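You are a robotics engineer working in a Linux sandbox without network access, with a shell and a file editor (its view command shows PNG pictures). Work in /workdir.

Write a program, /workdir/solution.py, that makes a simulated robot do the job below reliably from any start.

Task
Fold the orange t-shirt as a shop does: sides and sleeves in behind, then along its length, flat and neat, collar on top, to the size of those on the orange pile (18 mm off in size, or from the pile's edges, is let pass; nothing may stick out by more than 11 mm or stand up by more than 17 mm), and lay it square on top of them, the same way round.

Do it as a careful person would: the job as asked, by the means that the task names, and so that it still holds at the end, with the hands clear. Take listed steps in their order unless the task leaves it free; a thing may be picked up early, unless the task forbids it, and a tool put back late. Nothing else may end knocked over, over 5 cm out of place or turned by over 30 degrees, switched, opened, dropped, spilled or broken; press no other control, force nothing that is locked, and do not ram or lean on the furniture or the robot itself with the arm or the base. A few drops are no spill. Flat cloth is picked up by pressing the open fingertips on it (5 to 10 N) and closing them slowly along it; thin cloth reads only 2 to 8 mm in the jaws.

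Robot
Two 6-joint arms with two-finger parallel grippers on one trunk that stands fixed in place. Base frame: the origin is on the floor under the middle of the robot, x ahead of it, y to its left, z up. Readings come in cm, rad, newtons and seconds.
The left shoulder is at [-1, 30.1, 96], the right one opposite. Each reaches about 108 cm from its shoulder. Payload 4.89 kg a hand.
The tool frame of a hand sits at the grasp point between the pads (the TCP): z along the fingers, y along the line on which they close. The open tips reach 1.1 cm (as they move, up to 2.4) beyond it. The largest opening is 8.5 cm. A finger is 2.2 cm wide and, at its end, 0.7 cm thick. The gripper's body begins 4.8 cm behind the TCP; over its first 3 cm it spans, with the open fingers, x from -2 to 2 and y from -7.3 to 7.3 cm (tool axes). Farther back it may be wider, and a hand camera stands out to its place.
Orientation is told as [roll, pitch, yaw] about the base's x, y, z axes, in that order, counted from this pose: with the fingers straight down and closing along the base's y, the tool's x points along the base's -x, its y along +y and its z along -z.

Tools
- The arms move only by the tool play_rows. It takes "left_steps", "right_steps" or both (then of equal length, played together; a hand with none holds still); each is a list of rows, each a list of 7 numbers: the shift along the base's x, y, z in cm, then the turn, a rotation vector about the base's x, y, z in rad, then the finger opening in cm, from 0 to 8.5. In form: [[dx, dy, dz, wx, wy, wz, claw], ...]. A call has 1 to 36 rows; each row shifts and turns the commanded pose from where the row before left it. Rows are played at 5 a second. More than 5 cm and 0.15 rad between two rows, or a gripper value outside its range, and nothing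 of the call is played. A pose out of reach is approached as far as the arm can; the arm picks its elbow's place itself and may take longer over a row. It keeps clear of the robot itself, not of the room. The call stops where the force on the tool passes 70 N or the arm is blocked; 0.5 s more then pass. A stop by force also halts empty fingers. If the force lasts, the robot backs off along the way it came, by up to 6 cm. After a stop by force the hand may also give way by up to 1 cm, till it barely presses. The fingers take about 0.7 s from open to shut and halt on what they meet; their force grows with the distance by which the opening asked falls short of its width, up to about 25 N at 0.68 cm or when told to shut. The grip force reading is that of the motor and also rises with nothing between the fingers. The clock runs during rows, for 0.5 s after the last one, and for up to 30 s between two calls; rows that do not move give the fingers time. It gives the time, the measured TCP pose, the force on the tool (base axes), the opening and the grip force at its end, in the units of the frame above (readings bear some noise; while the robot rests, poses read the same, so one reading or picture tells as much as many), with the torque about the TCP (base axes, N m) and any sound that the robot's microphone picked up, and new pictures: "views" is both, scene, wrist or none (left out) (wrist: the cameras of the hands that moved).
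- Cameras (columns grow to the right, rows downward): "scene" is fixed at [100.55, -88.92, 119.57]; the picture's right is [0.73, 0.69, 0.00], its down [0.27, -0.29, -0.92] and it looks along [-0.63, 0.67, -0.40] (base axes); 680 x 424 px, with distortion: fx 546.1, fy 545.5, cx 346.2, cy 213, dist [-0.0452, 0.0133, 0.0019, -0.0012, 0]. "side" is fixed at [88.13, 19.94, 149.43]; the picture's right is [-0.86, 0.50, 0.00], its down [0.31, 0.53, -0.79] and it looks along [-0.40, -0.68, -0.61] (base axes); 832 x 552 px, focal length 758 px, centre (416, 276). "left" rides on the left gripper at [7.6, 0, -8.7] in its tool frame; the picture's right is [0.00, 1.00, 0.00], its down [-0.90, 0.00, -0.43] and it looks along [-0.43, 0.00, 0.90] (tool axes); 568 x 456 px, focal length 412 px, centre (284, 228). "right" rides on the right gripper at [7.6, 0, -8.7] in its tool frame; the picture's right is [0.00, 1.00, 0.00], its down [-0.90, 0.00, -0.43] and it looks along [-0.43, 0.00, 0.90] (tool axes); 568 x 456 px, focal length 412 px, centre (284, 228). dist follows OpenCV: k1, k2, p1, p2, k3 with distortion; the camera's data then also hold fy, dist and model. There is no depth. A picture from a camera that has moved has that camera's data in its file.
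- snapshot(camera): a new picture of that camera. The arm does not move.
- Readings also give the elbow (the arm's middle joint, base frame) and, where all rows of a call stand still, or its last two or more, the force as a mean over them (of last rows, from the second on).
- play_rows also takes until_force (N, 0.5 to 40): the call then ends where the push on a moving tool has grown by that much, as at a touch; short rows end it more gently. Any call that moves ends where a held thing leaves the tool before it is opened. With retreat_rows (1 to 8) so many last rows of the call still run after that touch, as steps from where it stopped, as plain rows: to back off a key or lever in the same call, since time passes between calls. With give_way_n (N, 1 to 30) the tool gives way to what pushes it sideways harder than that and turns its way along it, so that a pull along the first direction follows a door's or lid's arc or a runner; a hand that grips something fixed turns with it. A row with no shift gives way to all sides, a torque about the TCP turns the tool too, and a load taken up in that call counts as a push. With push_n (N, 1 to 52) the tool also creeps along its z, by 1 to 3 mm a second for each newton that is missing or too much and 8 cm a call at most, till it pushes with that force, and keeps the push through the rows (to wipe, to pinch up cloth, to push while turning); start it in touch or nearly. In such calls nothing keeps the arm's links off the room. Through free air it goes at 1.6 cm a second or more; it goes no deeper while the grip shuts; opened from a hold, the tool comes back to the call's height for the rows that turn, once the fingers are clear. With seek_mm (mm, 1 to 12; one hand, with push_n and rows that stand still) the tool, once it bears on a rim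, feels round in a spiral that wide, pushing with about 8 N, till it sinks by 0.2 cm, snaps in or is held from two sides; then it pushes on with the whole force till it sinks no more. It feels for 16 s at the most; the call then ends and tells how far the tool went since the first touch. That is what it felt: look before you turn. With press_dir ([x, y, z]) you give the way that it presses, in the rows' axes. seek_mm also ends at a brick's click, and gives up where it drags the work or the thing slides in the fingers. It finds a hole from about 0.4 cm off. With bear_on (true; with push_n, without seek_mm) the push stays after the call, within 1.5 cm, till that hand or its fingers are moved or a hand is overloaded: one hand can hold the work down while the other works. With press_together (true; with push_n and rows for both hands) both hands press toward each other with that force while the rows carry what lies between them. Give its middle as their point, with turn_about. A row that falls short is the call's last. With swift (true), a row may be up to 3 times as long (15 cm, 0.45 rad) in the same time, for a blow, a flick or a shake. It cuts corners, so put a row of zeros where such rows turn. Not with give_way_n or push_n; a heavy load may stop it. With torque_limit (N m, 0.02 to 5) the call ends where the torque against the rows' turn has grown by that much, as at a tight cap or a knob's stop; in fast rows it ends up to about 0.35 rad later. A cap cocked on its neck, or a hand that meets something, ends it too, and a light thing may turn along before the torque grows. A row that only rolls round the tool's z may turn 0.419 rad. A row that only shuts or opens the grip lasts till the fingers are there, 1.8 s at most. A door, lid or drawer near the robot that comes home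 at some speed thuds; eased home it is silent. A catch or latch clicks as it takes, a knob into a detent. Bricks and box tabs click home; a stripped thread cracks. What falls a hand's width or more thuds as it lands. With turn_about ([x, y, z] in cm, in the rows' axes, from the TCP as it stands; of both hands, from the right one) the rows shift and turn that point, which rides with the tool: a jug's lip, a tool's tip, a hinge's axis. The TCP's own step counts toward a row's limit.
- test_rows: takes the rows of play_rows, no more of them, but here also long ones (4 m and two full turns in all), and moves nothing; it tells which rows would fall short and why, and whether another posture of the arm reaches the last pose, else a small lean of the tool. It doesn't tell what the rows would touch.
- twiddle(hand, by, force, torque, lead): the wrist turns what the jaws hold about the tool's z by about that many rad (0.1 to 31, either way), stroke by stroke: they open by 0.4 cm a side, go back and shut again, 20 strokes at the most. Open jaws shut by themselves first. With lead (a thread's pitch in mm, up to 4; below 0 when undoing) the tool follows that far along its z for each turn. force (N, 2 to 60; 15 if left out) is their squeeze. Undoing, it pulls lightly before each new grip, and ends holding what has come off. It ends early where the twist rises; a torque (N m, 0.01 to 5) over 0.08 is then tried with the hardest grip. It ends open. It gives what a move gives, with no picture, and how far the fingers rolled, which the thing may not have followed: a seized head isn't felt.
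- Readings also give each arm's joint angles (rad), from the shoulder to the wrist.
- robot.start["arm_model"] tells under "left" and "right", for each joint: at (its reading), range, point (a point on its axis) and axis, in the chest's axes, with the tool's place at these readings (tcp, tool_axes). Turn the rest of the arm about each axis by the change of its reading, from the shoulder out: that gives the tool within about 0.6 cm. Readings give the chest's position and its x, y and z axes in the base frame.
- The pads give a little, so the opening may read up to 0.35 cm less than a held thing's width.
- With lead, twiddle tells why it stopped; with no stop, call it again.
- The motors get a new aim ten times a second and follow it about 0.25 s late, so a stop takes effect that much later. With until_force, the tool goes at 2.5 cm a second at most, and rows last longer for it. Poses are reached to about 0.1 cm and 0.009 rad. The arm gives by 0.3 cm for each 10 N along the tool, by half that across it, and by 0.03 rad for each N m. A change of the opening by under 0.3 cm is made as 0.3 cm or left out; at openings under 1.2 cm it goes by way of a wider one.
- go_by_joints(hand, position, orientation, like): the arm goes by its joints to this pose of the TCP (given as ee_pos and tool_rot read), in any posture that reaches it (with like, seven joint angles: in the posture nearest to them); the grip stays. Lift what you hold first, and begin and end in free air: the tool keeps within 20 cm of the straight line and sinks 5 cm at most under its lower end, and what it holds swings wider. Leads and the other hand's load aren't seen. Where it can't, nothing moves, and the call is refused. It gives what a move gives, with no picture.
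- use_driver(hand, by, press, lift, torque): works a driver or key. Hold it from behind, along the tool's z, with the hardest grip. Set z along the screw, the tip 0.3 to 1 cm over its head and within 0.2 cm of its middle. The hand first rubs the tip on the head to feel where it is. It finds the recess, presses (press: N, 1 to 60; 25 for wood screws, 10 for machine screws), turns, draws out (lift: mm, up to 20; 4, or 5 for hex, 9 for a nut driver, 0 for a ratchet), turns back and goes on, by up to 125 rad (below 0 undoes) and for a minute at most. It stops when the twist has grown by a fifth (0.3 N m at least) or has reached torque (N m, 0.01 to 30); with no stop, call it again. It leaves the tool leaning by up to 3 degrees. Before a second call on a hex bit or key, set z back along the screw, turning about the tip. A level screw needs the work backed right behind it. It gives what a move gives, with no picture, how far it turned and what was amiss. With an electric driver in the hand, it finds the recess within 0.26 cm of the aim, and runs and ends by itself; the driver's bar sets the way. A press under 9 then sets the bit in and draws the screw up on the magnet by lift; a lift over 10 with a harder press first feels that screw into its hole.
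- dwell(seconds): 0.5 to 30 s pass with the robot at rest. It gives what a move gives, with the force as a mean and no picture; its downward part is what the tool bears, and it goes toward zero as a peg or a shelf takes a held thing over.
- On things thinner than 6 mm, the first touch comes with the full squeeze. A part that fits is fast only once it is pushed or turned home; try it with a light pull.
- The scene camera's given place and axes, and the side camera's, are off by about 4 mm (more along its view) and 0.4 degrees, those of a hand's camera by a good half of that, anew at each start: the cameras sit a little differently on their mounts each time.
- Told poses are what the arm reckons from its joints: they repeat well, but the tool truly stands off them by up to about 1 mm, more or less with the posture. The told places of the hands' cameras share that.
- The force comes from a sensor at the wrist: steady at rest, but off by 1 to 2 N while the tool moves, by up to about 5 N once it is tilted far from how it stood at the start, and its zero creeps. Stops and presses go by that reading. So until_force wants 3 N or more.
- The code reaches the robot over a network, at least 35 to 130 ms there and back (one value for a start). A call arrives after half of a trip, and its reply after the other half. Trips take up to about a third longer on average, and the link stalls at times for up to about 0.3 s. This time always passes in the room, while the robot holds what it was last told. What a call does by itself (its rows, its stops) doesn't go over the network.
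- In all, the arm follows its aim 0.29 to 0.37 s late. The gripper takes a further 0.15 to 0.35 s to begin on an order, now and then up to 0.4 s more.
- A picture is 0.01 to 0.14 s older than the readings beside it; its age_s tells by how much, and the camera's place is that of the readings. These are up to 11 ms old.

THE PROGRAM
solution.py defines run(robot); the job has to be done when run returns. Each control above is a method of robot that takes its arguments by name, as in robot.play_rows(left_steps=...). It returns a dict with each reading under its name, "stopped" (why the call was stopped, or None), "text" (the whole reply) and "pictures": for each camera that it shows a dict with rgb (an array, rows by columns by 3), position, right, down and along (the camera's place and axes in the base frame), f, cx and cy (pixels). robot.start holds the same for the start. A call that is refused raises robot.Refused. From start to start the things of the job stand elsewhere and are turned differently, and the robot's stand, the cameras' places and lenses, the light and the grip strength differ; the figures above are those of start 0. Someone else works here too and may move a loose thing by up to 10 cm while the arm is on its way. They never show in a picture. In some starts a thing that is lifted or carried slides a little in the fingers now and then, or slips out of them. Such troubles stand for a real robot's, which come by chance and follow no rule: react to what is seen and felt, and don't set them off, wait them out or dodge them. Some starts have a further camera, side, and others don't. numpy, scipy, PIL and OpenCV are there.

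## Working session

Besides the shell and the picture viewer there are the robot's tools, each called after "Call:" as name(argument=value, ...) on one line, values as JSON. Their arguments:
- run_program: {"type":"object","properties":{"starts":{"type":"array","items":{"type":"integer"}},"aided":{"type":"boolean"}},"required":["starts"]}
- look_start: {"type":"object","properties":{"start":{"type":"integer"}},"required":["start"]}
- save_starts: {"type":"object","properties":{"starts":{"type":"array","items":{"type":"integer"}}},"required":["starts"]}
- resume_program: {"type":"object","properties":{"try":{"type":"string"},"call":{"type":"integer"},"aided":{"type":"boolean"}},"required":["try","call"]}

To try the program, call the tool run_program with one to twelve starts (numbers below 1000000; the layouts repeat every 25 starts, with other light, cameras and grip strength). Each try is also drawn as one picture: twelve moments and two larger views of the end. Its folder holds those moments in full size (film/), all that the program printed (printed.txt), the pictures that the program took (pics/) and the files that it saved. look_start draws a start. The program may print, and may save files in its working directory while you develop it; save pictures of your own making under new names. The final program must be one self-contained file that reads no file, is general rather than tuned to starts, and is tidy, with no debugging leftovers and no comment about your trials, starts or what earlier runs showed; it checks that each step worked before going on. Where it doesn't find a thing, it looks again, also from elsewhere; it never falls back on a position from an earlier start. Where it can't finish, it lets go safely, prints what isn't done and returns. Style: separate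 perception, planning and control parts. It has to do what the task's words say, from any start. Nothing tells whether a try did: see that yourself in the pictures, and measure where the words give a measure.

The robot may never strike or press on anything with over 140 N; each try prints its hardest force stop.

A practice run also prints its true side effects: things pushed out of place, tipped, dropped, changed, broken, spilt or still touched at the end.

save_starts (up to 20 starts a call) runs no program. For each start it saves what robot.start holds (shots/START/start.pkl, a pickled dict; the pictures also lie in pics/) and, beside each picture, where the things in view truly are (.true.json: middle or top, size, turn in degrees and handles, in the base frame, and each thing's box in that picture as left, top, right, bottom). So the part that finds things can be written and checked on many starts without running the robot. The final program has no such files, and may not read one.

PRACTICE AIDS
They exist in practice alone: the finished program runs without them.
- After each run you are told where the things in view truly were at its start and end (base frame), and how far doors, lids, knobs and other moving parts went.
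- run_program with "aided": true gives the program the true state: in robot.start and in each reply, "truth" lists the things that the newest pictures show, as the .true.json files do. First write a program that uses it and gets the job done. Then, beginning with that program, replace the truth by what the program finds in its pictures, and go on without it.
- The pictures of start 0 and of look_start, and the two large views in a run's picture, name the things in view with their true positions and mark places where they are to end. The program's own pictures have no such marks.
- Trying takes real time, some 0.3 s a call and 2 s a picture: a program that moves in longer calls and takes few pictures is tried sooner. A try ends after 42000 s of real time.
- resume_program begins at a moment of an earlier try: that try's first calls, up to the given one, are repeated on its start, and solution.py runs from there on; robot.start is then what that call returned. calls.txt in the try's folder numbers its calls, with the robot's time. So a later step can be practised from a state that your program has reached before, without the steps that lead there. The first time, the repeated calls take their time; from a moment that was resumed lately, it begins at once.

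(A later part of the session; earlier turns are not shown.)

```bash
cd /workdir && sed -n 270,520p dev/p_plan.py
```

```text
class Hold:
    """Hands that carry the shirt as one: they keep their gap and swing round to the line of a lay."""

    def __init__(self, grasps, lay, spare_gap=0.0):
        self.start = np.mean([g.xy for g in grasps.values()], 0)
        if len(grasps) == 2:
            line = grasps["left"].xy - grasps["right"].xy
            self.gap, self.bearing = np.linalg.norm(line) + spare_gap, angle_of(line)
            self.swing = wrap(angle_of(lay.across) - self.bearing)
            self.turns = {h: self.swing + wrap(angle_of(-SIDE[h] * line) - angle_of(g.ridge)) for h, g in grasps.items()}
        else:
            self.gap = self.bearing = self.swing = 0.0
            self.turns = {h: wrap(angle_of(-lay.drag) - angle_of(g.ridge), np.pi) for h, g in grasps.items()}
        self.yaws = choose_yaws(grasps, {h: (lay.end + SIDE[h] * lay.across * self.gap / 2, self.turns[h]) for h in grasps})

    def routes(self, path):
        """The hands' routes along a path of (their middle, z, share of the swing done)."""
        return {hand: [(at_height(middle + SIDE[hand] * self.gap / 2 * heading(self.bearing + share * self.swing), z),
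                        yaw + share * self.turns[hand]) for middle, z, share in path] for hand, yaw in self.yaws.items()}


def hanging_move(name, grasps, middle, hang, lay, table):
    """Lifts the shirt over its middle till it hangs free, then draws it down onto the table."""
    hold, high = Hold(grasps, lay, -0.5), table.z + hang.depth + 2
    level = table.z + max(g.level for g in grasps.values())
    top = lay.end - (hang.depth + LAY_EXTRA) * lay.drag
    lift = [(hold.start, level + 3, 0), (hold.start + 0.6 * (middle - hold.start), level + 0.55 * (high - level), 0),
            (middle + 0.2 * (top - middle), high, 0.25), (top, high, 1)]
    descent = [(hang.depth + LAY_EXTRA, hang.depth + 2), *((LAY_EXTRA + k * hang.depth, 1 + k * hang.depth) for k in (0.75, 0.5, 0.25)),
               (LAY_EXTRA + 1, LAY_HEIGHT + 1.2), (0, LAY_HEIGHT)]
    descent = [(lay.end - back * lay.drag, table.z + height, 1) for back, height in descent]
    slack = max(hang.gap - hold.gap, 0.5) if len(grasps) == 2 else 0.0
    return Move(name, grasps, hold.yaws, hold.routes(lift), hold.routes(descent), Release(lay.drag),
                lay.end - hang.depth / 2 * lay.drag, slack)


def string_move(cloth, table, pile, origin, shunned):
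    """One hand lifts the shirt by a tip far from `origin` and draws it out along the table: its far end is then a corner."""
    lays = {hand: choose_lay([hand], STRING_HANG, STRING_WAYS, table, pile) for hand in HANDS}
    options = []
    for corner, hand in itertools.product(cloth.corners, HANDS):
        grasps = {hand: tip_grasp(corner)}
        cost = lays[hand].cost + pinch_strain(grasps, table) + 40 * corner.fill - 0.7 * distance(corner.tip, origin)
        cost += 15 * sum(distance(corner.tip, xy) < 5 for xy in shunned) + 30 * (pile.outside(corner.tip) < 4.5)
        options.append((cost, (grasps, lays[hand])))
    grasps, lay = cheapest(options)
    return hanging_move("string", grasps, cloth.middle, STRING_HANG, lay, table)


def unstack_move(xy, level, table, pile):
    """The right hand takes the shirt off the pile and draws it out along the table."""
    grasps = {"right": Grasp(xy, pile.frame.side, 5.0, 1.0, level=level)}
    return hanging_move("string", grasps, xy, STRING_HANG, choose_lay(["right"], STRING_HANG, STRING_WAYS, table, pile), table)


def ends_move(cloth, table, pile):
    """Both hands take a drawn-out shirt by its ends; None if it is too short for that."""
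    ends = cheapest([(25 * (a.fill + b.fill) - distance(a.tip, b.tip), (a, b)) for a, b in itertools.permutations(cloth.corners, 2)
                     if a.tip[1] > b.tip[1] + 15 and distance(a.tip, b.tip) > 39])
    if ends is None:
        return None
    lay = choose_lay(HANDS, ROUGH_HANG, pair_ways((-1, 1)), table, pile)
    return hanging_move("ends", dict(zip(HANDS, map(tip_grasp, ends))), cloth.middle, ROUGH_HANG, lay, table)


def key_grasp(cloth, drape, key, partner):
    """The pinch at a hem or cuff corner of a drape and its doubt; None if the corner isn't laid bare."""
    expected = drape.place(key)
    inward = unit(drape.place(key + 3 * unit(SHIRT_MIDDLE + (0, 4) - key)) - expected)
    near_crease = abs(drape.beyond_crease(key)) < 5
    if not near_crease and outside_shirt(drape.mirrored(key[None]))[0] < 1.5:
        return None
    doubts = [(0.35 * distance(c.tip, expected) + 2 * (1 - c.inward @ inward) + 12 * max(c.fill - 0.27, 0), i)
              for i, c in enumerate(cloth.corners) if distance(c.tip, expected) < 9]
    if not doubts:
        return None
    doubt, index = min(doubts)
    corner = cloth.corners[index]
    if near_crease or drape.match < 0.83 or doubt > 1.8 or key[1] > 0:
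        return tip_grasp(corner), doubt
    ridge = unit(drape.place(key + unit(partner - key)) - expected)
    into = normal_of(ridge) * np.sign(normal_of(ridge) @ inward)
    along = corner.tip + 1.4 * ridge
    return edge_grasp(along + cloth.extent(Frame(along, into), 1, -1, 0, 0.8) * into, into, ridge, 2.0), doubt


def crease_options(frame, lines, table, pile):
    """The feasible (cost, (move, way toward the collar after it)) for lines given as (hem point, shoulder point, cost)."""
    options, bulk = [], frame.world(SHIRT_MIDDLE)
    for hem, shoulder, cost in lines:
        free_side = [key * (-np.sign(hem[0]), 1) for key in (HEM_CORNER, CUFF_CORNER)]
        for a, b, lean in ((hem, shoulder, -1), (shoulder, hem, 1)):
            left, right = frame.world([a, b])
            if pair_strain(left, right, table.z) > pair_strain(right, left, table.z) + 15:
                continue
            grasps = {"left": Grasp(left, -lean * frame.up), "right": Grasp(right, lean * frame.up)}
            hang = hang_between(a, b, [[free_side, [(8, -4), (-8, -4)], [(8, 42), (-8, 42)]]], 2.0)
            ways = pair_ways([turning_sense(left, right, bulk)], lean * np.arange(20, 61, 5), lean * 40)
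            lay = choose_lay(HANDS, hang, ways, table, pile)
            move = hanging_move("crease", grasps, bulk, hang, lay, table)
            if move.feasible(table):
                options.append((cost + pinch_strain(grasps, table) + lay.cost, (move, lean * lay.across)))
    return options


def crease_move(cloth, width, table, pile):
    """Both hands take the flat shirt on the line of the first fold and turn it face down, collar toward the robot.

    The side and its sleeve then lie folded in on its back. Returns the move and the way toward the collar after it;
    None unless the shirt lies flat, face up and within reach."""
    lines, line, frame = [], width / 2 + 0.2, cloth.flat_frame
    if not (frame and cloth.face_up(cloth.drapes[0])):
        return None
    for sign in (1, -1):
        hem_u = cloth.extent(frame, 0, sign, 3) - sign * (HEM_CORNER[0] - line)
        hem = np.array([hem_u, cloth.extent(frame, 1, -1, hem_u) + 1.4])
        shoulder = np.array([sign * line, cloth.extent(frame, 1, 1, sign * line) - 1.9])
        spots = sign * np.arange(9, 16, 2)
        flaw = np.abs(cloth.profile(frame, 1, 1, spots) - shirt_top(spots)).mean() + 0.5 * abs(hem[0] - shoulder[0])
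        lines.append((hem, shoulder, 3 * flaw))
    return cheapest(crease_options(frame, lines, table, pile))


def crease_outlook(lay, table, pile):
    """What the first fold would cost after the shirt is laid down by its hem."""
    lines = [(np.array([u, 1.4]), np.array([u, 42.0]), 0.0) for u in (10.5, -10.5)]
    return min((cost for cost, _ in crease_options(Frame(lay.end + 1.5 * lay.drag, -lay.drag), lines, table, pile)), default=100)


HEM_PAIR, CUFF_PAIR = (HEM_CORNER, HEM_CORNER * MIRROR), (CUFF_CORNER, CUFF_CORNER * MIRROR)
CORNER_PAIRS = [
    ("hem", HEM_PAIR, 0.0, [[[(u, 1), (u, 43)]] for u in (10.5, -10.5)]),
    ("cuffs", CUFF_PAIR, 2.5, [[HEM_PAIR]]),
    ("side", (HEM_CORNER, CUFF_CORNER), 5.0, [[CUFF_PAIR]]),
    ("side", (HEM_CORNER * MIRROR, CUFF_CORNER * MIRROR), 5.0, [[CUFF_PAIR]]),
]


def corner_move(cloth, table, pile, done):
    """Both hands take two neighbouring corners, at best the hem's, to lay the shirt face up; None if none are seen."""
    flat, creased = cloth.drapes
    options, recent = [], [] if cloth.flat_frame else [move.name for move in done[-2:]]
    for drape, (name, (a, b), cost, sequels) in itertools.product([flat, *creased], CORNER_PAIRS):
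        taken = [key_grasp(cloth, drape, a, b), key_grasp(cloth, drape, b, a)]
        if drape.match < 0.79 or None in taken or distance(taken[0][0].xy, taken[1][0].xy) < 17:
            continue
        if taken[0][0].xy[1] < taken[1][0].xy[1]:
            a, b, taken = b, a, taken[::-1]
        grasps = {"left": taken[0][0], "right": taken[1][0]}
        cost += 30 * (1 - drape.match) + 90 * (creased[0].match - drape.match) + taken[0][1] + taken[1][1]
        cost += 0.2 * pinch_strain(grasps, table) + 5 * recent.count(name)
        senses, face_up = (-1, 1), cloth.face_up(drape)
        if face_up is not None and name == "hem":
            senses = (turning_sense(*drape.frame.world([a, b, SHIRT_MIDDLE])) * (-1 if face_up else 1),)
        if cost < 17:
            options.append((cost, (name, grasps, hang_between(a, b, sequels, -2.5), senses)))
    for _, (name, grasps, hang, senses) in by_cost(options)[:6]:
        tried = [move.release.way for move in done[:-1] if move.name == name]
        ways = [(drag, across, cost + 10 * sum(heading(drag) @ way > 0.97 for way in tried)) for drag, across, cost in pair_ways(senses)]
        lay = choose_lay(HANDS, hang, ways, table, pile, crease_outlook if name == "hem" else None)
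        move = hanging_move(name, grasps, cloth.middle, hang, lay, table)
        if move.feasible(table):
            return move
    return None


def spreading_move(cloth, table, pile, done, failed):
    """The next move toward a flat shirt, after the moves that were done and those that have failed since."""
    shunned = [g.xy for move in failed for g in move.grasps.values()]
    origin, move = cloth.middle, None
    if len(failed) < 2 and done and done[-1].name == "string":
        origin, move = next(iter(done[-1].lay.values()))[-1][0][:2], ends_move(cloth, table, pile)
    elif len(failed) < 2:
        move = corner_move(cloth, table, pile, done)
    return move or string_move(cloth, table, pile, origin, shunned)


def fold_move(name, grasps, targets, arcs, release, outcome, speed, table):
    """Gives two pinches to the hands that they suit and carries them to targets on arcs of (share of the way, height)."""
    def cost(order):
        return sum(pair_strain(*(places[i] for i in order), table.z) for places in ([g.xy for g in grasps], targets))

    index = dict(zip(HANDS, min(((0, 1), (1, 0)), key=cost)))
    taken = {hand: grasps[i] for hand, i in index.items()}
    yaws = choose_yaws(taken, {hand: (targets[i], 0.0) for hand, i in index.items()})
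    routes = {hand: [(at_height(grasps[i].xy + share * (targets[i] - grasps[i].xy), table.z + height), yaws[hand])
                     for share, height in arcs[i]] for hand, i in index.items()}
    return Move(name, taken, yaws, {}, routes, release, outcome, lay_speed=speed)


def side_fold(cloth, frame, line, table):
    """Folds the side beyond u = line in, by its hem corner and its cuff."""
    sign, local = np.sign(line), frame.local(cloth.points)
    hem_v, outward = cloth.extent(frame, 1, -1, sign * 13.5) + 1.6, sign * local[:, 0]
    hem = frame.world((cloth.extent(frame, 0, sign, hem_v + 0.5), hem_v))
    cuff = frame.world((sign * outward.max(), local[outward > outward.max() - 1.5, 1].mean()))
    grasps = [edge_grasp(point, -sign * frame.side, frame.up, depth) for point, depth in ((hem, 2.0), (cuff, 2.8))]
    targets = [frame.world((2 * line, 0) + frame.local(g.xy) * MIRROR) for g in grasps]
    angles = np.linspace(0, np.pi, 9)[1:]
    shares = (1 - np.cos(angles)) / 2
    arcs = [list(zip(shares, 1.5 * shares + 0.375 * distance(g.xy, target) * np.sin(angles))) for g, target in zip(grasps, targets)]
    return fold_move("side fold", grasps, targets, arcs, Release(-sign * frame.side), frame.world(SHIRT_MIDDLE), 16, table)


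LENGTH_FOLD_ARC = [(0.02, 2.5), (0.12, 6.3), (0.3, 9.5), (0.5, 10), (0.8, 10), (0.92, 8.4), (0.98, 5), (1, 2.2)]


def length_fold(cloth, frame, table):
    """Folds the shoulders down to the hem, which brings the collar on top. The low arc keeps the sleeves in place."""
    depth, grasps = 3.0, []
    for sign in (1, -1):
        u = cloth.extent(frame, 0, sign, 40) - sign * 1.9
        grasps.append(edge_grasp(frame.world((u, cloth.extent(frame, 1, 1, u, 0.3))), -frame.up, frame.side, depth, 0.7))
    held = frame.local([g.xy for g in grasps])
    targets = frame.world((0, held[:, 1].mean() + depth + 0.4) - held * MIRROR)
    return fold_move("length fold", grasps, targets, [LENGTH_FOLD_ARC] * 2, Release(-frame.up, shift=1.6, stroke=3.0),
                     frame.world((0, 12)), 20, table)


def stack_move(cloth, package, pile, pile_top, table):
    """Both hands scoop up all layers of the folded shirt at its collar end, let it hang and lay it on the pile."""
    frame, depth, grasps = package.frame, 4.4, {}
    for hand in HANDS:
        u = SIDE[hand] * (package.size[0] / 2 - 2.0)
        grasps[hand] = Grasp(frame.world((u, cloth.extent(frame, 1, 1, u, 0.4) - depth)), -SIDE[hand] * frame.side,
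                             depth + 1.1, 1.0, -frame.up, dip=0.45, force=10.0)
    held = frame.local([g.xy for g in grasps.values()])[:, 1].mean()
    length = held + package.size[1] / 2
    lay = Lay(pile.frame.world((0, held + 0.5)), pile.frame.up, pile.frame.side)
    hold, high, run = Hold(grasps, lay), pile_top + length + 3, length - 0.8
    back, top = -0.9 * length * frame.up, lay.end - run * lay.drag
    lift = [(hold.start + back * (1 - np.cos(a)), table.z + 0.5 + length * np.sin(a), 0) for a in (0.15, 0.5, 0.9, 1.3)]
    lift += [(hold.start + back, high, 0), (top, high, 1)]
    descent = [(top + run * np.sin(a) ** 1.6 * lay.drag, pile_top + 2.2 + (length - 2.2) * abs(np.cos(a)) ** 1.6, 1)
               for a in np.linspace(0, np.pi / 2, 9)]
    return Move("stack", grasps, hold.yaws, hold.routes(lift), hold.routes(descent), Release(lay.drag, WIDE_OPEN - 0.5, stroke=0.0),
                pile.frame.origin, lift_speed=16, lay_speed=12)


def bare_spot(view, table, near):
    """The place on the table, well clear of all cloth and its edges, that is nearest to a given one."""
    x, y = np.moveaxis(MAP_XY, -1, 0)
    bare = view.seen & ~grown(view.orange, 12) & (x > table.near + 6) & (x < table.far - 20) & (y < table.left - 6)
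    return min(points_of(bare)[::7], key=lambda xy: distance(xy, near))
```

```bash
cd /workdir && cat dev/b_percep.py dev/b2_shape.py
```

```text
# ---------------------------------------------------------------- perception
CELL = 0.25
MAP_X, MAP_Y = (12.0, 124.0), (-112.0, 96.0)
MAP_SHAPE = (int((MAP_X[1] - MAP_X[0]) / CELL), int((MAP_Y[1] - MAP_Y[0]) / CELL))


def cell_to_xy(rows, cols):
    return np.stack([MAP_X[1] - np.asarray(rows) * CELL, MAP_Y[1] - np.asarray(cols) * CELL], -1)


def xy_to_cell(xy):
    xy = np.asarray(xy, float)
    return (MAP_X[1] - xy[..., 0]) / CELL, (MAP_Y[1] - xy[..., 1]) / CELL


MAP_XY = cell_to_xy(*np.indices(MAP_SHAPE))


def project(picture, points):
    offset = np.asarray(points, float) - picture["position"]
    depth = np.maximum(offset @ picture["along"], 1e-3)
    u = picture["f"] * (offset @ picture["right"]) / depth + picture["cx"]
    v = picture["f"] * (offset @ picture["down"]) / depth + picture["cy"]
    return np.clip(np.stack([u, v], -1) - 0.5, -10, 2000).astype(np.float32)


def clear_of_fingers(picture):
    """The pixels of a hand camera that the open fingers don't cover."""
    height, width = picture["rgb"].shape[:2]
    clear = np.ones((height, width), np.uint8)
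    outline = np.array([(-0.32, 0.125), (-0.44, 0.125), (-0.8, 0.45), (-0.8, 0.7), (-0.44, 0.7), (-0.305, 0.3)])
    for side in (1, -1):
        corners = outline * (side, 1) * picture["f"] + (picture["cx"], picture["cy"])
        cv2.fillPoly(clear, [corners.astype(np.int32)], 0)
    clear[:2] = clear[-2:] = clear[:, :2] = clear[:, -2:] = 0
    return clear


def flatten(picture, z):
    """A hand camera's picture laid on the level plane z, and how steeply it sees each cell."""
    points = at_height(MAP_XY, z)
    pixels = project(picture, points)
    rgb = cv2.remap(np.asarray(picture["rgb"]), pixels, None, cv2.INTER_LINEAR)
    seen = cv2.remap(clear_of_fingers(picture), pixels, None, cv2.INTER_NEAREST)
    offset = picture["position"] - points
    return rgb, seen * offset[..., 2] / np.linalg.norm(offset, axis=-1)


def orange(rgb):
    r, g, b = np.moveaxis(cv2.GaussianBlur(rgb, (0, 0), 0.6).astype(np.float32), -1, 0)
    return (r - g > 0.17 * (r + g)) & (r - b > 0.3 * (r + b)) & (r > 28)


def disc(radius):
    size = 2 * int(round(radius / CELL)) + 1
    return cv2.getStructuringElement(cv2.MORPH_ELLIPSE, (size, size))


def grown(mask, radius):
    change = cv2.dilate if radius > 0 else cv2.erode
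    return change(mask.astype(np.uint8), disc(abs(radius))) > 0


class TopView:
    """The table from above, joined from hand-camera pictures."""

    def __init__(self, pictures, z):
        self.layers, steepness = map(np.array, zip(*(flatten(p, z) for p in pictures)))
        self.rgb = np.take_along_axis(self.layers, steepness.argmax(0)[None, ..., None], 0)[0]
        self.covered = steepness > 0
        self.seen = self.covered.any(0)
        self.rgb[~self.seen] = 0
        self.orange = orange(self.rgb) & self.seen
        self.pale = self.seen & (self.rgb[..., 2] > 0.6 * self.rgb[..., 0])

    def blobs(self, without=False, least_area=120.0):
        """The patches of orange cloth, largest first."""
        labels, _ = ndimage.label(grown(grown(self.orange > without, 0.3), -0.3))
        areas = np.bincount(labels.ravel()) * CELL ** 2
        return [ndimage.binary_fill_holes(labels == i) for i in np.argsort(-areas) if i and areas[i] > least_area]

    def shows_all_of(self, mask):
        return self.seen[grown(mask, 0.75)].all()

    def misses(self, box):
        """Whether bare table shows where a box of cloth should be."""
        return (self.seen & ~self.orange & (box.outside(MAP_XY) < -3)).sum() * CELL ** 2 > 25


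def points_of(mask):
    return MAP_XY[mask]


def table_bounds(view, inside):
    """Near, far and left edge of the light table top round a place on it; None for one that isn't seen."""
    brightness = np.log(np.array([cv2.GaussianBlur(layer.mean(2), (0, 0), 1.0) for layer in view.layers]) + 5)
    brightness[~np.array([grown(seen & ~grown(view.orange, 3), -1) for seen in view.covered])] = np.nan
    row, col = (int(c) for c in xy_to_cell(inside))

    def edge(lanes, start, step):
        drops = (lanes - np.roll(lanes, -6 * step, 0)).reshape(len(lanes), -1)
        score = np.array([np.nanmedian(drop) if np.isfinite(drop).sum() > 30 else 0 for drop in drops])
        index = np.arange(start, len(score) - 7 if step > 0 else 7, step)
        hits = np.flatnonzero(score[index] > 0.12)
        if not len(hits):
            return None
        first = index[hits[0]:hits[0] + 8]
        return first[score[first].argmax()] + 3 * step

    lengthwise = np.moveaxis(brightness[:, :, max(col - 120, 0):col + 80], 1, 0)
    crosswise = np.moveaxis(brightness[:, max(row - 60, 0):row + 80], 2, 0)
    edges = ((MAP_X, edge(lengthwise, row, 1)), (MAP_X, edge(lengthwise, row, -1)), (MAP_Y, edge(crosswise, col, -1)))
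    return [None if cell is None else limits[1] - cell * CELL for limits, cell in edges]


def weave_of(picture):
    """The fine pattern in a hand camera's picture."""
    grey = np.log(np.asarray(picture["rgb"], np.float32)[..., :2].sum(2) + 10)
    return (cv2.GaussianBlur(grey, (0, 0), 0.5) - cv2.GaussianBlur(grey, (0, 0), 3)) * clear_of_fingers(picture)


class Relief:
    """The heights of the orange cloth round a frame's origin, found by matching its weave between pictures."""
    STEP, REACH = 0.125, 18.0

    def __init__(self, pictures, frame, lowest, highest):
        axis = np.arange(-self.REACH, self.REACH, self.STEP)
        self.uv = np.stack(np.meshgrid(axis, axis, indexing="ij"), -1)
        self.xy, self.pictures = frame.world(self.uv), pictures
        levels, weaves = np.arange(lowest, highest, 0.1), [weave_of(p) for p in pictures]
        agreement = np.array([self.agreement(weaves, z) for z in levels])
        self.z = ndimage.median_filter(levels[agreement.argmax(0)], 5)
        inside = [cv2.erode(orange(np.asarray(p["rgb"])).astype(np.uint8), np.ones((5, 5), np.uint8)) | 1 - clear_of_fingers(p)
                  for p in pictures]
        self.known = (agreement.max(0) > 0.3) & np.all(self.laid(inside, self.z), 0)

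    def laid(self, images, z):
        return [cv2.remap(image, project(p, at_height(self.xy, z)), None, cv2.INTER_LINEAR) for image, p in zip(images, self.pictures)]

    def agreement(self, weaves, z):
        """How well the pictures agree about each cell if it lies at the level z: 1 is fully."""
        def blur(image, radius):
            return cv2.GaussianBlur(image, (0, 0), radius / self.STEP) + 1e-7

        layers = [layer / np.sqrt(blur(layer ** 2, 0.4) + 1e-6) for layer in self.laid(weaves, z)]
        return (blur(sum(layers) ** 2, 0.6) / blur(sum(layer ** 2 for layer in layers), 0.6) - 1) / (len(layers) - 1)

    def heights(self, half_size):
        """The known heights within a rectangle round the origin."""
        heights = self.z[self.known & (np.abs(self.uv) < half_size).all(-1)]
        if len(heights) * self.STEP ** 2 < 20:
            raise Mishap("the cloth's height can't be seen")
        return heights

    def top(self):
        """The level of the cloth's top."""
        return np.median(self.heights(9))

    def hump(self, size):
        """How far the highest place of a folded shirt stands above the level of its top."""
        return np.percentile(self.heights(size / 2 + 1), 99.8) - self.top()

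    def spot_above(self, level):
        """The place (x, y, z) deepest inside the cloth that lies above a level; None if there is hardly any."""
        raised = self.known & (self.z > level)
        share = cv2.GaussianBlur(raised.astype(np.float32), (0, 0), 3 / self.STEP) * raised
        cell = np.unravel_index(share.argmax(), share.shape)
        return at_height(self.xy[cell], self.z[cell]) if share[cell] > 0.25 else None


# The shirt lying flat, in cm: u across it, v from the hem toward the collar.
HEM_CORNER, CUFF_CORNER, COLLAR_CORNER = np.array([17.0, 0.0]), np.array([26.5, 34.0]), np.array([5.5, 46.4])
HALF_OUTLINE = np.array([HEM_CORNER, (16.5, 27.5), (19.3, 26.0), CUFF_CORNER, (14.5, 42.0), (6.4, 45.4), COLLAR_CORNER, (0, 45.1)])
OUTLINE = np.vstack([HALF_OUTLINE, HALF_OUTLINE[-2::-1] * (-1, 1)])
SHIRT_MIDDLE, PRINT_MIDDLE = np.array([0.0, 23.5]), np.array([0.0, 27.0])
MIRROR = np.array([-1, 1])


def shirt_top(u):
    """How far the shirt reaches from its hem at a distance from its middle line."""
    return np.interp(np.abs(u), *HALF_OUTLINE[:2:-1].T)


def distance_field(mask):
    """Signed distance in cm from a mask's border, below zero inside."""
    return ((ndimage.distance_transform_edt(~mask) - ndimage.distance_transform_edt(mask)) * CELL).astype(np.float32)


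def sample(field, rows, cols):
    return ndimage.map_coordinates(field, [rows, cols], order=1, mode="nearest")


def outline_field():
    canvas = np.zeros((320, 320), np.uint8)
    cv2.fillPoly(canvas, [np.round((OUTLINE - SHIRT_MIDDLE + 40) / CELL * 16).astype(np.int32)], 1, shift=4)
    return distance_field(canvas > 0) + CELL / 2


OUTLINE_FIELD = outline_field()


def outside_shirt(uv):
    """How far points of the shirt's own plane lie outside its outline."""
    cells = (uv - SHIRT_MIDDLE + 40) / CELL
    return sample(OUTLINE_FIELD, cells[..., 1], cells[..., 0])


class Drape:
    """The shirt on the table, doubled over along one crease at most."""

    def __init__(self, centre, angle, crease_angle=0.0, crease_offset=99.0):
        self.frame = Frame(np.asarray(centre) - SHIRT_MIDDLE[1] * heading(angle), heading(angle))
        self.crease_normal, self.crease_offset = heading(crease_angle), crease_offset
        self.match = 0.0

    def beyond_crease(self, uv):
        return (uv - SHIRT_MIDDLE) @ self.crease_normal - self.crease_offset

    def mirrored(self, uv):
        return uv - 2 * self.beyond_crease(uv)[..., None] * self.crease_normal

    def place(self, uv):
        """Where points of the shirt lie on the table."""
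        uv = np.asarray(uv, float)
        return self.frame.world(np.where(self.beyond_crease(uv)[..., None] > 0, self.mirrored(uv), uv))

    def cover(self, xy, softness):
        """1 where the shirt covers the table, 0 elsewhere."""
        uv = self.frame.local(xy)
        outside = np.maximum(self.beyond_crease(uv), np.minimum(outside_shirt(uv), outside_shirt(self.mirrored(uv))))
        return np.clip(0.5 - outside / softness, 0, 1)


COARSE_GRID = np.stack(np.meshgrid(*[np.arange(-36, 36.1, 1.5)] * 2), -1).reshape(-1, 2)


@functools.cache
def drape_catalogue():
    """Outlines of the shirt with all sorts of creases, each centred on its own middle."""
    entries, covers = [], []
    for crease_angle in np.radians(np.arange(0, 360, 6)):
        for offset in np.arange(0, 29, 1.5):
            weights = Drape((0, 0), 0, crease_angle, offset).cover(COARSE_GRID, 1.5)
            centre = -weights @ COARSE_GRID / weights.sum()
            entries.append((centre, crease_angle, offset))
            covers.append(Drape(centre, 0, crease_angle, offset).cover(COARSE_GRID, 1.5))
    return entries, np.array(covers, np.float32)


def refine_drape(mask_field, points, guess):
    """Adjusts a drape's numbers (angles are scaled to cm at 20 cm) till it covers the mask best."""
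    seen = np.clip(0.5 - sample(mask_field, *xy_to_cell(points)), 0, 1)

    def build(p):
        return Drape(p[:2], p[2] / 20, *((p[3] / 20, p[4]) if len(p) > 3 else ()))

    def mismatch(p):
        cover = build(p).cover(points, 1.0)
        return np.abs(cover - seen).sum() / np.maximum(cover, seen).sum()

    simplex = np.vstack([guess, guess + 1.2 * np.eye(len(guess))])
    result = optimize.minimize(mismatch, guess, method="Nelder-Mead", options=dict(initial_simplex=simplex, xatol=0.05, fatol=1e-4))
    drape = build(result.x)
    drape.match = 1 - result.fun
    return drape


def fit_drapes(mask):
    """The flat shirt that explains a mask best, and the best creased ones."""
    field, middle = distance_field(mask), points_of(mask).mean(0)
    points = MAP_XY[::4, ::4][field[::4, ::4] < 9]
    angles = np.radians(np.arange(0, 360, 5))
    turned = np.array([np.clip(0.5 - sample(field, *xy_to_cell(Frame(middle, heading(a)).world(COARSE_GRID[:, ::-1])))
                               / 1.5, 0, 1) for a in angles], np.float32)
    entries, covers = drape_catalogue()
    common = covers @ turned.T
    matches = common / (covers.sum(1)[:, None] + turned.sum(1) - common)
    creased = []
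    for _ in range(6):
        entry, turn = np.unravel_index(matches.argmax(), matches.shape)
        centre, crease_angle, offset = entries[entry]
        start = Frame(middle, heading(angles[turn])).world(centre[::-1])
        creased.append(refine_drape(field, points, np.array([*start, 20 * angles[turn], 20 * crease_angle, offset])))
        matches[:, np.abs(wrap(angles - angles[turn])) < 0.3] = 0
    flat = max((refine_drape(field, points, np.array([*middle, 20 * a])) for a in np.arange(6) * np.pi / 3), key=lambda d: d.match)
    return flat, sorted(creased, key=lambda d: -d.match)


@dataclass
class Corner:
    """A corner of the cloth's outline; `fill` is 0.25 at a right angle and 0.5 at a straight edge."""
    tip: np.ndarray
    inward: np.ndarray
    fill: float


def corners_of(mask, radius=3.5):
    kernel = disc(radius).astype(np.float32)
    fill = cv2.filter2D(mask.astype(np.float32), -1, kernel / kernel.sum())
    border = mask & ~grown(mask, -CELL)
    tips, fills, points = points_of(border), fill[border], points_of(mask)
    corners = []
    for i in np.argsort(fills):
        if fills[i] > 0.42 and corners:
            break
        if fills[i] <= fills[distance(tips, tips[i]) < 3].min() and all(distance(c.tip, tips[i]) > 3 for c in corners):
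            inward = unit(points[distance(points, tips[i]) < radius].mean(0) - tips[i])
            corners.append(Corner(tips[i], inward, float(fills[i])))
    return corners


class Cloth:
    """What a view from above tells about the loose shirt."""

    def __init__(self, view, mask):
        self.mask, self.points, self.pale = mask, points_of(mask), view.pale
        self.middle = self.points.mean(0)
        self.corners = corners_of(mask)
        self.print_points = points_of(grown(grown(mask, -1) & view.pale, -CELL))

    def drapes(self):
        return fit_drapes(self.mask)

    def face_up(self, drape):
        """Whether the part of a drape that is not doubled over shows its front; None if that can't be told."""
        shown = (distance(self.print_points, drape.place(PRINT_MIDDLE)) < 11).sum() * CELL ** 2
        overlaid = outside_shirt(drape.mirrored(PRINT_MIDDLE[None]))[0] < 2 or abs(drape.beyond_crease(PRINT_MIDDLE)) < 4
        if shown < 22 and overlaid:
            return None
        return bool(shown > 10) == bool(drape.beyond_crease(PRINT_MIDDLE) < 0)

    def extent(self, frame, axis, sign, across, band=0.6):
        """The outermost u (axis 0) or v (axis 1) of the cloth at a value of the other; 0 where there is none."""
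        local = frame.local(self.points)
        lane = local[np.abs(local[:, 1 - axis] - across) < band, axis]
        return sign * (sign * lane).max() if len(lane) else 0.0

    def profile(self, frame, axis, sign, spots):
        return np.array([self.extent(frame, axis, sign, spot) for spot in spots])

    def locate(self, up, low, high):
        """The shirt's frame, given roughly its `up` and that it is folded in at u = low and u = high (or infinity)."""
        shape = COARSE_GRID + SHIRT_MIDDLE
        shape = shape[(outside_shirt(shape) < 0) & (low < shape[:, 0]) & (shape[:, 0] < high)]
        frame = Frame(self.middle - Frame((0, 0), up).direction(shape.mean(0)), up)
        creases = [u for u in (low, high) if np.isfinite(u)]
        sides, spots = (creases, np.arange(4, 40, 3.0)) if creases else ((-16.8, 16.8), np.arange(4, 23, 2.0))
        for _ in range(3):
            offsets = np.mean([self.profile(frame, 0, np.sign(u), spots) - u for u in sides], 0)
            slope, offset = stats.siegelslopes(offsets, spots)
            frame = Frame(frame.world((offset, 0)), frame.direction((slope, 1)))
            frame = Frame(frame.world((0, np.median(self.profile(frame, 1, -1, np.arange(-8, 9, 2))))), frame.up)
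        return frame

    def match(self, frame, low, high):
        """How well the cloth covers the outline of a shirt folded in at u = low and u = high."""
        uv = frame.local(MAP_XY[::2, ::2]).reshape(-1, 2)
        wanted, seen = (outside_shirt(uv) < 0) & (low < uv[:, 0]) & (uv[:, 0] < high), self.mask[::2, ::2].ravel()
        return (wanted & seen).sum() / (wanted | seen).sum()

    def flat_frame(self):
        """The shirt's frame if its body lies flat, whatever the sleeves do; else None."""
        flat = self.drapes[0]
        if flat.match < 0.8:
            return None
        frame = self.locate(flat.frame.up, -np.inf, np.inf)
        across, along = np.array([-14.0, -10, -5.5, 0, 5.5, 10, 14]), (3, 8, 14, 20)
        flaws = [self.profile(frame, 1, -1, across), self.profile(frame, 1, 1, across[2:5]) - shirt_top(across[2:5]),
                 self.profile(frame, 0, 1, along) - self.profile(frame, 0, -1, along) - 33.5]
        return frame if np.abs(np.concatenate(flaws)).max() < 3.0 else None

    def box(self, up):
        """The rectangle round a folded shirt, with v nearest to `up`."""
        frame = box_round(self.mask).frame
        frame = Frame(frame.origin, max((frame.up, -frame.up, frame.side, -frame.side), key=lambda way: way @ up))
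        spots = np.arange(-7, 8, 2.0)
        sides = [self.profile(frame, 0, sign, spots) for sign in (-1, 1)]
        frame = Frame(frame.origin, frame.direction((stats.siegelslopes(np.mean(sides, 0), spots)[0], 1)))
        low, high = (np.array([np.median(self.profile(frame, 0, sign, spots)), self.extent(frame, 1, sign, 0, 8)]) for sign in (-1, 1))
        return Box(Frame(frame.world((low + high) / 2), frame.up), high - low)


def box_round(mask):
    """The least rectangle round a mask."""
    centre, size, degrees = cv2.minAreaRect(points_of(mask).astype(np.float32))
    return Box(Frame(centre, heading(np.radians(degrees))), np.array(size[::-1]))


def pile_likeness(mask):
    """How well a blob fills a rectangle of about a folded shirt's size."""
    size = box_round(mask).size
    return mask.sum() * CELL ** 2 / size.prod() if 17 < size.min() and size.max() < 31 else 0.0


def folded_shirt_box(view, mask):
    """The rectangle of a folded shirt, with v toward the end where the collar's seams show."""
    box = box_round(mask)
    grey = np.log(view.rgb[..., 0].astype(np.float32) + 5)
    seams = np.abs(cv2.GaussianBlur(grey, (0, 0), 1.0) - cv2.GaussianBlur(grey, (0, 0), 4.0))
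    ways = []
    for sign in (1, -1):
        ways += [Box(Frame(box.frame.origin, sign * box.frame.up), box.size),
                 Box(Frame(box.frame.origin, sign * box.frame.side), box.size[::-1])]
    plain = grown(mask, -2.2)

    def collar_signs(way):
        return seams[plain & (distance(MAP_XY, way.frame.world((0, way.size[1] / 2 - 3))) < 5.5)].mean()

    return max((w for w in ways if w.size[1] > w.size[0] - 0.5), key=collar_signs)


# Flaws are told by name as multiples of what is let pass.
def long_flaws(cloth, frame, low, high):
    """The flaws of a shirt that should be folded in at u = low and u = high (or infinity)."""
    flaws = {"the outline is wrong": (1 - cloth.match(frame, low, high)) / 0.15,
             "the hem is crooked": np.abs(cloth.profile(frame, 1, -1, np.arange(-8, 9, 2))).max() / 1.3}
    for u, name in ((low, "right"), (high, "left")):
        if np.isfinite(u):
            flaws[f"the {name} fold is crooked"] = np.abs(cloth.profile(frame, 0, np.sign(u), np.arange(3, 43, 3)) - u).max() / 1.3
        else:
            edge = np.abs(cloth.profile(frame, 0, np.sign(u), np.arange(3, 23, 3)))
            flaws[f"the {name} side is uneven"] = np.abs(edge - HEM_CORNER[0]).max() / 2.5
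    return flaws


def print_flaw(cloth, box):
    shown = (cloth.pale & (box.outside(MAP_XY) < -2)).sum() * CELL ** 2
    return {"the front isn't on top": 8 / max(shown, 1)}


def package_flaws(cloth, package, size, strip_length):
    """The flaws of the folded shirt on the table."""
    sides = [sign * cloth.profile(package.frame, 0, sign, np.arange(-9, 10, 2)) for sign in (1, -1)]
    return {"the size is wrong": np.abs(package.size - size).max() / 1.6,
            "the shoulders miss the hem": (2 * package.size[1] - strip_length + 1.1) / 2.6,
            "a side is crooked": np.abs(np.array(sides) - package.size[0] / 2).max() / 1.1, **print_flaw(cloth, package)}


def stack_flaws(cloth, relief, pile, pile_top):
    """The flaws of the shirt on the pile."""
    bare = np.mean(relief.heights(pile.size / 2 - 1.4) < pile_top + 0.2)
    return {"it sticks out": pile.outside(cloth.points).max() / 1.6, "it leaves the pile bare": bare / 0.06,
            "it stands up": relief.hump(pile.size) / 1.6, **print_flaw(cloth, pile)}
```

```bash
cd /workdir && cat dev/x_debug.py dev/f_exp.py dev/f_full.py; cat /tmp/sub.py; ls tools
```

```text
import time


class Spy:
    """Development wrapper: logs every call."""
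    def __init__(s, robot):
        s.r = robot; s.start = robot.start; s.t0 = time.time(); s.n = 0; s.truth = robot.start.get('truth'); s.Refused = robot.Refused; s.k = 0
        s.f = open('log.txt', 'w')
    def note(s, *a):
        print(*a, file=s.f, flush=True)
    def __getattr__(s, name):
        def call(**k):
            res = getattr(s.r, name)(**k); s.n += 1
            if res.get('truth'): s.truth = res['truth']
            if name == 'snapshot': s.note(f"#{s.n} snap {k['camera']}")
            elif name == 'test_rows': s.note(f"#{s.n} test", res['text'][:200])
            elif 'clock' in res:
                hs = [h for h in HANDS if h + '_steps' in k] or HANDS
                opts = {a: b for a, b in k.items() if not a.endswith('_steps')}
                s.note(f"#{s.n} [{time.time()-s.t0:.0f}s] t={res['clock']} n={len(k.get(hs[0]+'_steps',[]))}", opts or '', res['stopped'] or '',
                       *[f"{h[0].upper()}{np.round(res[h+'_ee_pos'],1).tolist()} {np.round(res[h+'_tool_rot'],2).tolist()} F{res[h+'_contact_force']} o{res[h+'_opening']} g{res[h+'_grip_force']}".replace(', ', ',') for h in hs],
                       *[l for l in res['text'].split('\n') if 'short' in l or 'sound' in l])
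            return res
        return call
    def shirt(s):
        return next((t for t in s.truth or [] if t['name'] == 'orange t-shirt'), None)
    def show(s, view, name, marks=(), lines=(), mask=None):
        im = np.ascontiguousarray(view.rgb[..., ::-1])
        s.k += 1
        cv2.imwrite(f'raw{s.k:02d}_{name}.png', im)
        t = s.shirt()
        if t:
            for p, l in zip(t['own_corners'] + [t['neck']], ['H', 'h', 'S', 's', 'N']):
                cv2.circle(im, s.px(p), 2, (255, 0, 0), -1); cv2.putText(im, l, s.px(p), 0, .45, (255, 0, 0), 1)
            s.note('  truth', s.k, name, {a: t[a] for a in ('own_corners', 'neck', 'top_z', 'lies_open', 'corners')})
        s.last = (f'top{s.k:02d}_{name}.png', im)
        s.add(marks, lines)
    def px(s, p):
        return tuple(int(round(float(c))) for c in xy_to_cell(np.asarray(p)[:2])[::-1])
    def add(s, marks=(), lines=(), colour=(255, 255, 0)):
        name, im = s.last
        for p in marks: cv2.circle(im, s.px(p), 4, (0, 255, 0), 1)
        for l in lines: cv2.polylines(im, [np.array([s.px(p) for p in l])], False, colour, 1)
        cv2.imwrite(name, im)


def dense(P, n=12):
    return np.vstack([a + (b - a) * np.linspace(0, 1, n)[:, None] for a, b in zip(P, np.roll(P, -1, 0))])


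def spy(robot):
    global SPY
    SPY = Spy(robot); SPY.step = 'survey'; SPY.piles = None; SPY.view = None

    def hook(cls, name, before=None, after=None):
        old = getattr(cls, name)
        def new(self, *a, **k):
            if before: before(self, *a, **k)
            r = old(self, *a, **k)
            if after: after(self, r, *a, **k)
            return r
        setattr(cls, name, new)

    def viewed(v, *a, **k):
        SPY.view = v
        piles = [(t['centre'][:2], t['yaw']) for t in SPY.truth or [] if t['name'].startswith('folded')]
        if piles and piles != SPY.piles: SPY.note('  TRUEPILE', piles); SPY.piles = piles

    def looked(j, r, *a, **k):
        spreading = SPY.step in ('ends', 'cuffs', 'side', 'hem')
        if spreading:
            flat, cr = j.cloth.drapes; d = flat if flat.match > cr[0].match - .02 else cr[0]
        SPY.show(SPY.view, SPY.step.replace(' ', ''), lines=[d.place(dense(OUTLINE))] if spreading else [])
        SPY.note('  LOOK', SPY.k, SPY.step, 'area', round(j.cloth.mask.sum() * CELL ** 2), *(('flat', round(flat.match, 3), 'creased', round(cr[0].match, 3), 'face_up', j.cloth.face_up(d), 'FLAT' if j.cloth.flat_frame else '') if spreading else ()))

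    def moving(h, move):
        SPY.step = move.name
        SPY.note('MOVE', move.name, {n: (g.xy.round(1).tolist(), move.lay[n][-1][0].round(1).tolist()) for n, g in move.grasps.items()}, 'way', np.round(move.release.way, 2), 'slack', round(move.slack, 1))
        if hasattr(SPY, 'last'):
            SPY.add(lines=[np.array([g.xy + normal_of(g.ridge) * g.opening / 2, g.xy - normal_of(g.ridge) * g.opening / 2, g.xy, g.xy + g.ridge]) - np.array(g.sweep) * g.opening / 2 for g in move.grasps.values()], colour=(0, 255, 0))

    def locating(j, up, low, high):
        c = j.cloth; f = c.locate(up, low, high)
        SPY.note('  LOCATE', f.origin.round(1), round(np.degrees(angle_of(f.up)), 1), 'match', round(c.match(f, low, high), 3))
        for sg in (1, -1): SPY.note('    side', sg, c.profile(f, 0, sg, range(2, 45, 4)).round(1).tolist())
        for sg in (1, -1): SPY.note('    end', sg, c.profile(f, 1, sg, range(-9, 10, 3)).round(1).tolist())
        SPY.add(lines=[f.world(np.clip(dense(OUTLINE), (low, -9), (high, 99)))])

    def relieved(j, r, frame, lowest):
        SPY.rk = SPY.__dict__.get('rk', 0) + 1
        paint = cv2.applyColorMap(np.clip((r.z - r.top() + 2.5) / 4.5 * 255, 0, 255).astype(np.uint8), cv2.COLORMAP_TURBO) * r.known[..., None]
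        rgb = r.laid([np.asarray(p['rgb']) for p in r.pictures], np.where(r.known, r.z, r.top() - 1))[1][..., ::-1]
        cv2.imwrite(f'relief{SPY.rk:02d}_{SPY.step.replace(" ", "")}.png', np.hstack([a.swapaxes(0, 1)[::-1, ::-1] for a in (rgb, paint)]))
        SPY.note('  RELIEF', SPY.rk, 'top', round(r.top(), 2), 'hump', round(r.hump(j.pile.size), 2), 'known', round(r.known.sum() * r.STEP ** 2), 'true top', (SPY.shirt() or {}).get('top_z'))

    def piled(j, r, z):
        if SPY.step == 'stack':
            pile = j.pile
            SPY.show(r[0], 'placed', lines=[pile.frame.world(np.array([(1, 1), (1, -1), (-1, -1), (-1, 1), (1, 1)]) * pile.size / 2)])
            report_box(Cloth(*r), pile)
            t = SPY.shirt()
            if t: SPY.note('  TRUE corners in pile frame', pile.frame.local(np.array(t['corners'])[:, :2]).round(1).tolist(), 'neck', pile.frame.local(t['neck'][:2]).round(1), t['neck'][2], 'top', t['top_z'])

    def failing(h, place):
        import sys
        SPY.note('PUTDOWN', sys.exc_info()[1])

    hook(TopView, '__init__', after=viewed)
    hook(Job, 'locate', before=locating); hook(Job, 'look', after=looked); hook(Job, 'relief', after=relieved); hook(Job, 'view_pile', after=piled)
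    hook(Job, 'demand', before=lambda j, flaws: SPY.note('  DEMAND', j.leeway, {k: round(float(v), 2) for k, v in flaws.items()}))
    hook(Job, 'find_pile', after=lambda j, r: SPY.note('  PILE', r, j.pile.frame.origin.round(1), round(np.degrees(angle_of(j.pile.frame.up)) - 90, 1), j.pile.size.round(1), 'top', round(j.pile_top, 2), j.table))
    hook(Cloth, 'box', after=lambda c, b, up: report_box(c, b))
    hook(Hands, 'perform', before=moving); hook(Hands, 'put_down', before=failing)
    return SPY


def report_box(c, b):
    f = b.frame
    SPY.note('  BOX', f.origin.round(1), round(np.degrees(angle_of(f.up)), 1), b.size.round(1))
    for sg in (1, -1): SPY.note('    side', sg, c.profile(f, 0, sg, range(-10, 11, 2)).round(1).tolist())
    for sg in (1, -1): SPY.note('    end', sg, c.profile(f, 1, sg, range(-9, 10, 3)).round(1).tolist())


plain_run = run


ATTEMPTS = 2


def measure(j, tag):
    SPY.step = 'stack'; SPY.note('MEASURE', tag)
    r = j.relief(j.pile.frame, j.pile_top - 3); j.view_pile(j.pile_top + .5); return r


def peaks(r, n):
    z = np.where(r.known & (np.abs(r.uv) < 14).all(-1), r.z, 0); z = cv2.GaussianBlur(z.astype(np.float32), (0, 0), 1.5); out = []
    for _ in range(n):
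        c = np.unravel_index(z.argmax(), z.shape); out.append(at_height(r.xy[c], r.z[c])); SPY.note('  PEAK', r.uv[c], round(r.z[c], 1))
        z[distance(r.xy, r.xy[c]) < 5] = 0
    return out


def press(j, p, force):
    a = j.arms; a.grip['right'] = 1.6; yaw = angle_of(j.pile.frame.up)
    a.travel({'right': [(at_height(p, j.pile_top + h), yaw, NO_TILT) for h in (10, 4.6)]})
    a.play({'right': [[0, 0, -0.5, 0, 0, 0, 1.6]] * 12}, until_force=force)
    a.travel({'right': [(at_height(p, j.pile_top + 10), yaw, NO_TILT)]}, 10)


def stroke(j, uv0, uv1, h):
    a = j.arms; a.grip['right'] = 1.3; p, q = j.pile.frame.world([uv0, uv1]); way = unit(q - p)
    yaw = wrap(angle_of(way) + np.pi / 2, np.pi); tilt = -0.25 * way
    a.travel({'right': [(at_height(p - 2 * way, j.pile_top + k), yaw, tilt) for k in (10, 5)]})
    a.travel({'right': [(at_height(p, j.pile_top + h), yaw, tilt), (at_height(q, j.pile_top + h), yaw, tilt)]}, 5)
    a.travel({'right': [(at_height(q + way, j.pile_top + 10), yaw, tilt)]}, 10)


def run(robot):
    robot = spy(robot)
    old = Job.demand
    def demand(j, flaws):
        j.leeway = 1.6
        old(j, flaws)
    Job.demand = demand
    def stack(j, package):
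        j.find_pile()
        move = stack_move(j.cloth, package, j.pile, j.pile_top, j.table)
        if not move.feasible(j.table):
            SPY.note('STOP: pile out of reach'); return
        j.on_pile = True
        j.hands.perform(move)
        j.hands.make_way('left')
        r = measure(j, 'base')
        for p in peaks(r, 2): press(j, p, 6)
        r = measure(j, 'pressed')
        for s in (1, -1): stroke(j, (6.5 * s, 5), (6.5 * s, 14.5), 2.4)
        r = measure(j, 'stroked 2.4')
        for s in (1, -1): stroke(j, (6.5 * s, 3), (7.5 * s, 14.5), 1.7)
        r = measure(j, 'stroked 1.7')
        for p in peaks(r, 3): press(j, p, 15)
        r = measure(j, 'pressed hard')
    Job.stack = stack
    plain_run(robot)


ATTEMPTS = 2


def run(robot):
    robot = spy(robot)
    old = Job.demand
    def demand(j, flaws):
        j.leeway = 1.6
        old(j, flaws)
    Job.demand = demand
    plain_run(robot)
def sub(f,*pairs):
    s=open(f).read()
    for a,b in zip(pairs[::2],pairs[1::2]):
        assert a in s,(f,a); s=s.replace(a,b)
    open(f,'w').write(s)
clear_fit.py
cmp.py
endview.py
fit_test.py
layouts.py
mock.py
montage_starts.py
peeks.py
plan_test.py
policy_test.py
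st2.py
st3.py
stereo.py
tops.py
vz.py
zoom.py
```

```bash
cd /workdir && ls runs | tail -30 && grep -n -B9 -A1 "PUTDOWN" runs/036_start156/log.txt | cut -c1-330 | head -90
```

```text
033_start106
033_start107
033_start108
033_start109
033_start110
033_start111
034_start112
034_start113
034_start114
034_start115
034_start116
034_start117
034_start118
034_start119
034_start120
034_start121
034_start122
034_start125
035_start127
035_start129
035_start130
035_start132
035_start137
035_start146
036_start148
036_start149
036_start150
036_start155
036_start156
036_start162
129-#109 snap left
130-#110 snap right
131-  truth 7 hem {'own_corners': [[79.8, 50.5, 74.6], [50.0, 35.0, 74.2], [62.9, 4.0, 74.1], [95.9, 20.9, 74.1]], 'neck': [80.3, 0.9, 74.2], 'top_z': 77.3, 'lies_open': 0.88, 'corners': [[48.8, 34.8, 74.3], [59.7, -0.8, 74.7], [97.7, 16.0, 75.0], [79.8, 50.5, 74.6]]}
132-  LOOK 7 hem area 1615 flat 0.916 creased 0.937 face_up True FLAT
133-MOVE crease {'left': ([73.9, 47.0], [62.2, 30.9, 75.4]), 'right': ([89.6, 9.2], [48.3, -7.1, 75.4])} way [-0.94  0.34] slack 2.5
134-#111 [1476s] t=252.9 n=19   L[73.8,47.0,80.1] [0.0,0.0,-1.17] F[0.4,-0.4,0.4] o3.6 g0.0 R[88.9,8.8,80.3] [-0.35,-0.05,1.97] F[0.0,0.4,-0.1] o3.6 g0.1
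135-#112 [1485s] t=255.1 n=7 {'until_force': 6.0}  L[73.8,47.1,76.6] [0.0,0.0,-1.17] F[0.3,0.1,1.1] o3.6 g0.2 R[88.9,8.8,77.2] [-0.35,-0.05,1.97] F[-0.6,-0.2,4.1] o3.65 g0.1
136-#113 [1497s] t=256.4 n=3 {'push_n': 6.0}  L[73.8,47.1,76.5] [0.0,0.0,-1.17] F[-0.7,-0.5,6.1] o3.65 g0.7 R[88.9,8.8,77.1] [-0.35,-0.05,1.97] F[-1.4,-0.4,5.3] o3.65 g0.5
137-#114 [1592s] t=267.6 n=4   L[73.9,47.1,76.7] [0.01,0.0,-1.17] F[0.1,-0.8,4.9] o0.43 g5.2 R[88.9,8.7,77.0] [-0.35,-0.05,1.97] F[-0.4,0.8,0.0] o0.0 g17.6
138:PUTDOWN None
139-#115 [1607s] t=269.2 n=4   R[88.9,8.7,77.5] [-0.35,-0.05,1.97] F[0.4,0.3,-0.3] o4.96 g0.2
--
147-#123 snap left
148-#124 snap right
149-  truth 8 crease {'own_corners': [[79.5, 50.6, 75.1], [50.8, 36.4, 74.2], [62.9, 4.1, 74.1], [95.9, 21.3, 74.1]], 'neck': [80.9, 1.0, 74.2], 'top_z': 77.0, 'lies_open': 0.89, 'corners': [[49.6, 36.2, 74.4], [60.2, -0.6, 74.6], [97.7, 16.1, 74.6], [79.5, 50.6, 75.1]]}
150-  LOOK 8 crease area 1628
151-MOVE crease {'left': ([73.9, 48.0], [64.9, 31.6, 75.4]), 'right': ([89.8, 8.7], [50.6, -7.8, 75.4])} way [-0.94  0.34] slack 2.5
152-#125 [1674s] t=288.7 n=19   L[74.0,47.9,80.1] [-0.0,0.0,-1.2] F[-0.2,-0.9,0.8] o3.6 g0.1 R[89.0,8.3,80.5] [-0.35,-0.06,1.96] F[0.0,0.4,-0.3] o3.6 g0.0
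153-#126 [1685s] t=290.9 n=7 {'until_force': 6.0}  L[74.0,47.9,76.6] [-0.0,0.0,-1.2] F[0.0,-0.2,1.0] o3.6 g0.2 R[89.1,8.2,77.2] [-0.35,-0.06,1.96] F[-0.8,0.4,2.7] o3.6 g0.3
154-#127 [1700s] t=292.3 n=3 {'push_n': 6.0}  L[74.0,47.9,76.5] [-0.0,0.0,-1.2] F[-0.4,-0.1,6.5] o3.6 g0.4 R[89.0,8.2,77.1] [-0.35,-0.06,1.96] F[-1.2,0.3,4.9] o3.65 g0.2
155-#128 [1838s] t=303.4 n=4   L[74.0,48.0,76.7] [0.0,0.0,-1.2] F[-0.4,-0.2,5.0] o0.52 g3.0 R[89.1,8.3,77.0] [-0.35,-0.06,1.96] F[-0.1,0.7,-0.6] o0.0 g15.8
156:PUTDOWN None
157-#129 [1856s] t=305.0 n=4   R[89.0,8.3,77.5] [-0.35,-0.06,1.96] F[-0.5,0.3,-0.9] o4.99 g0.1
```

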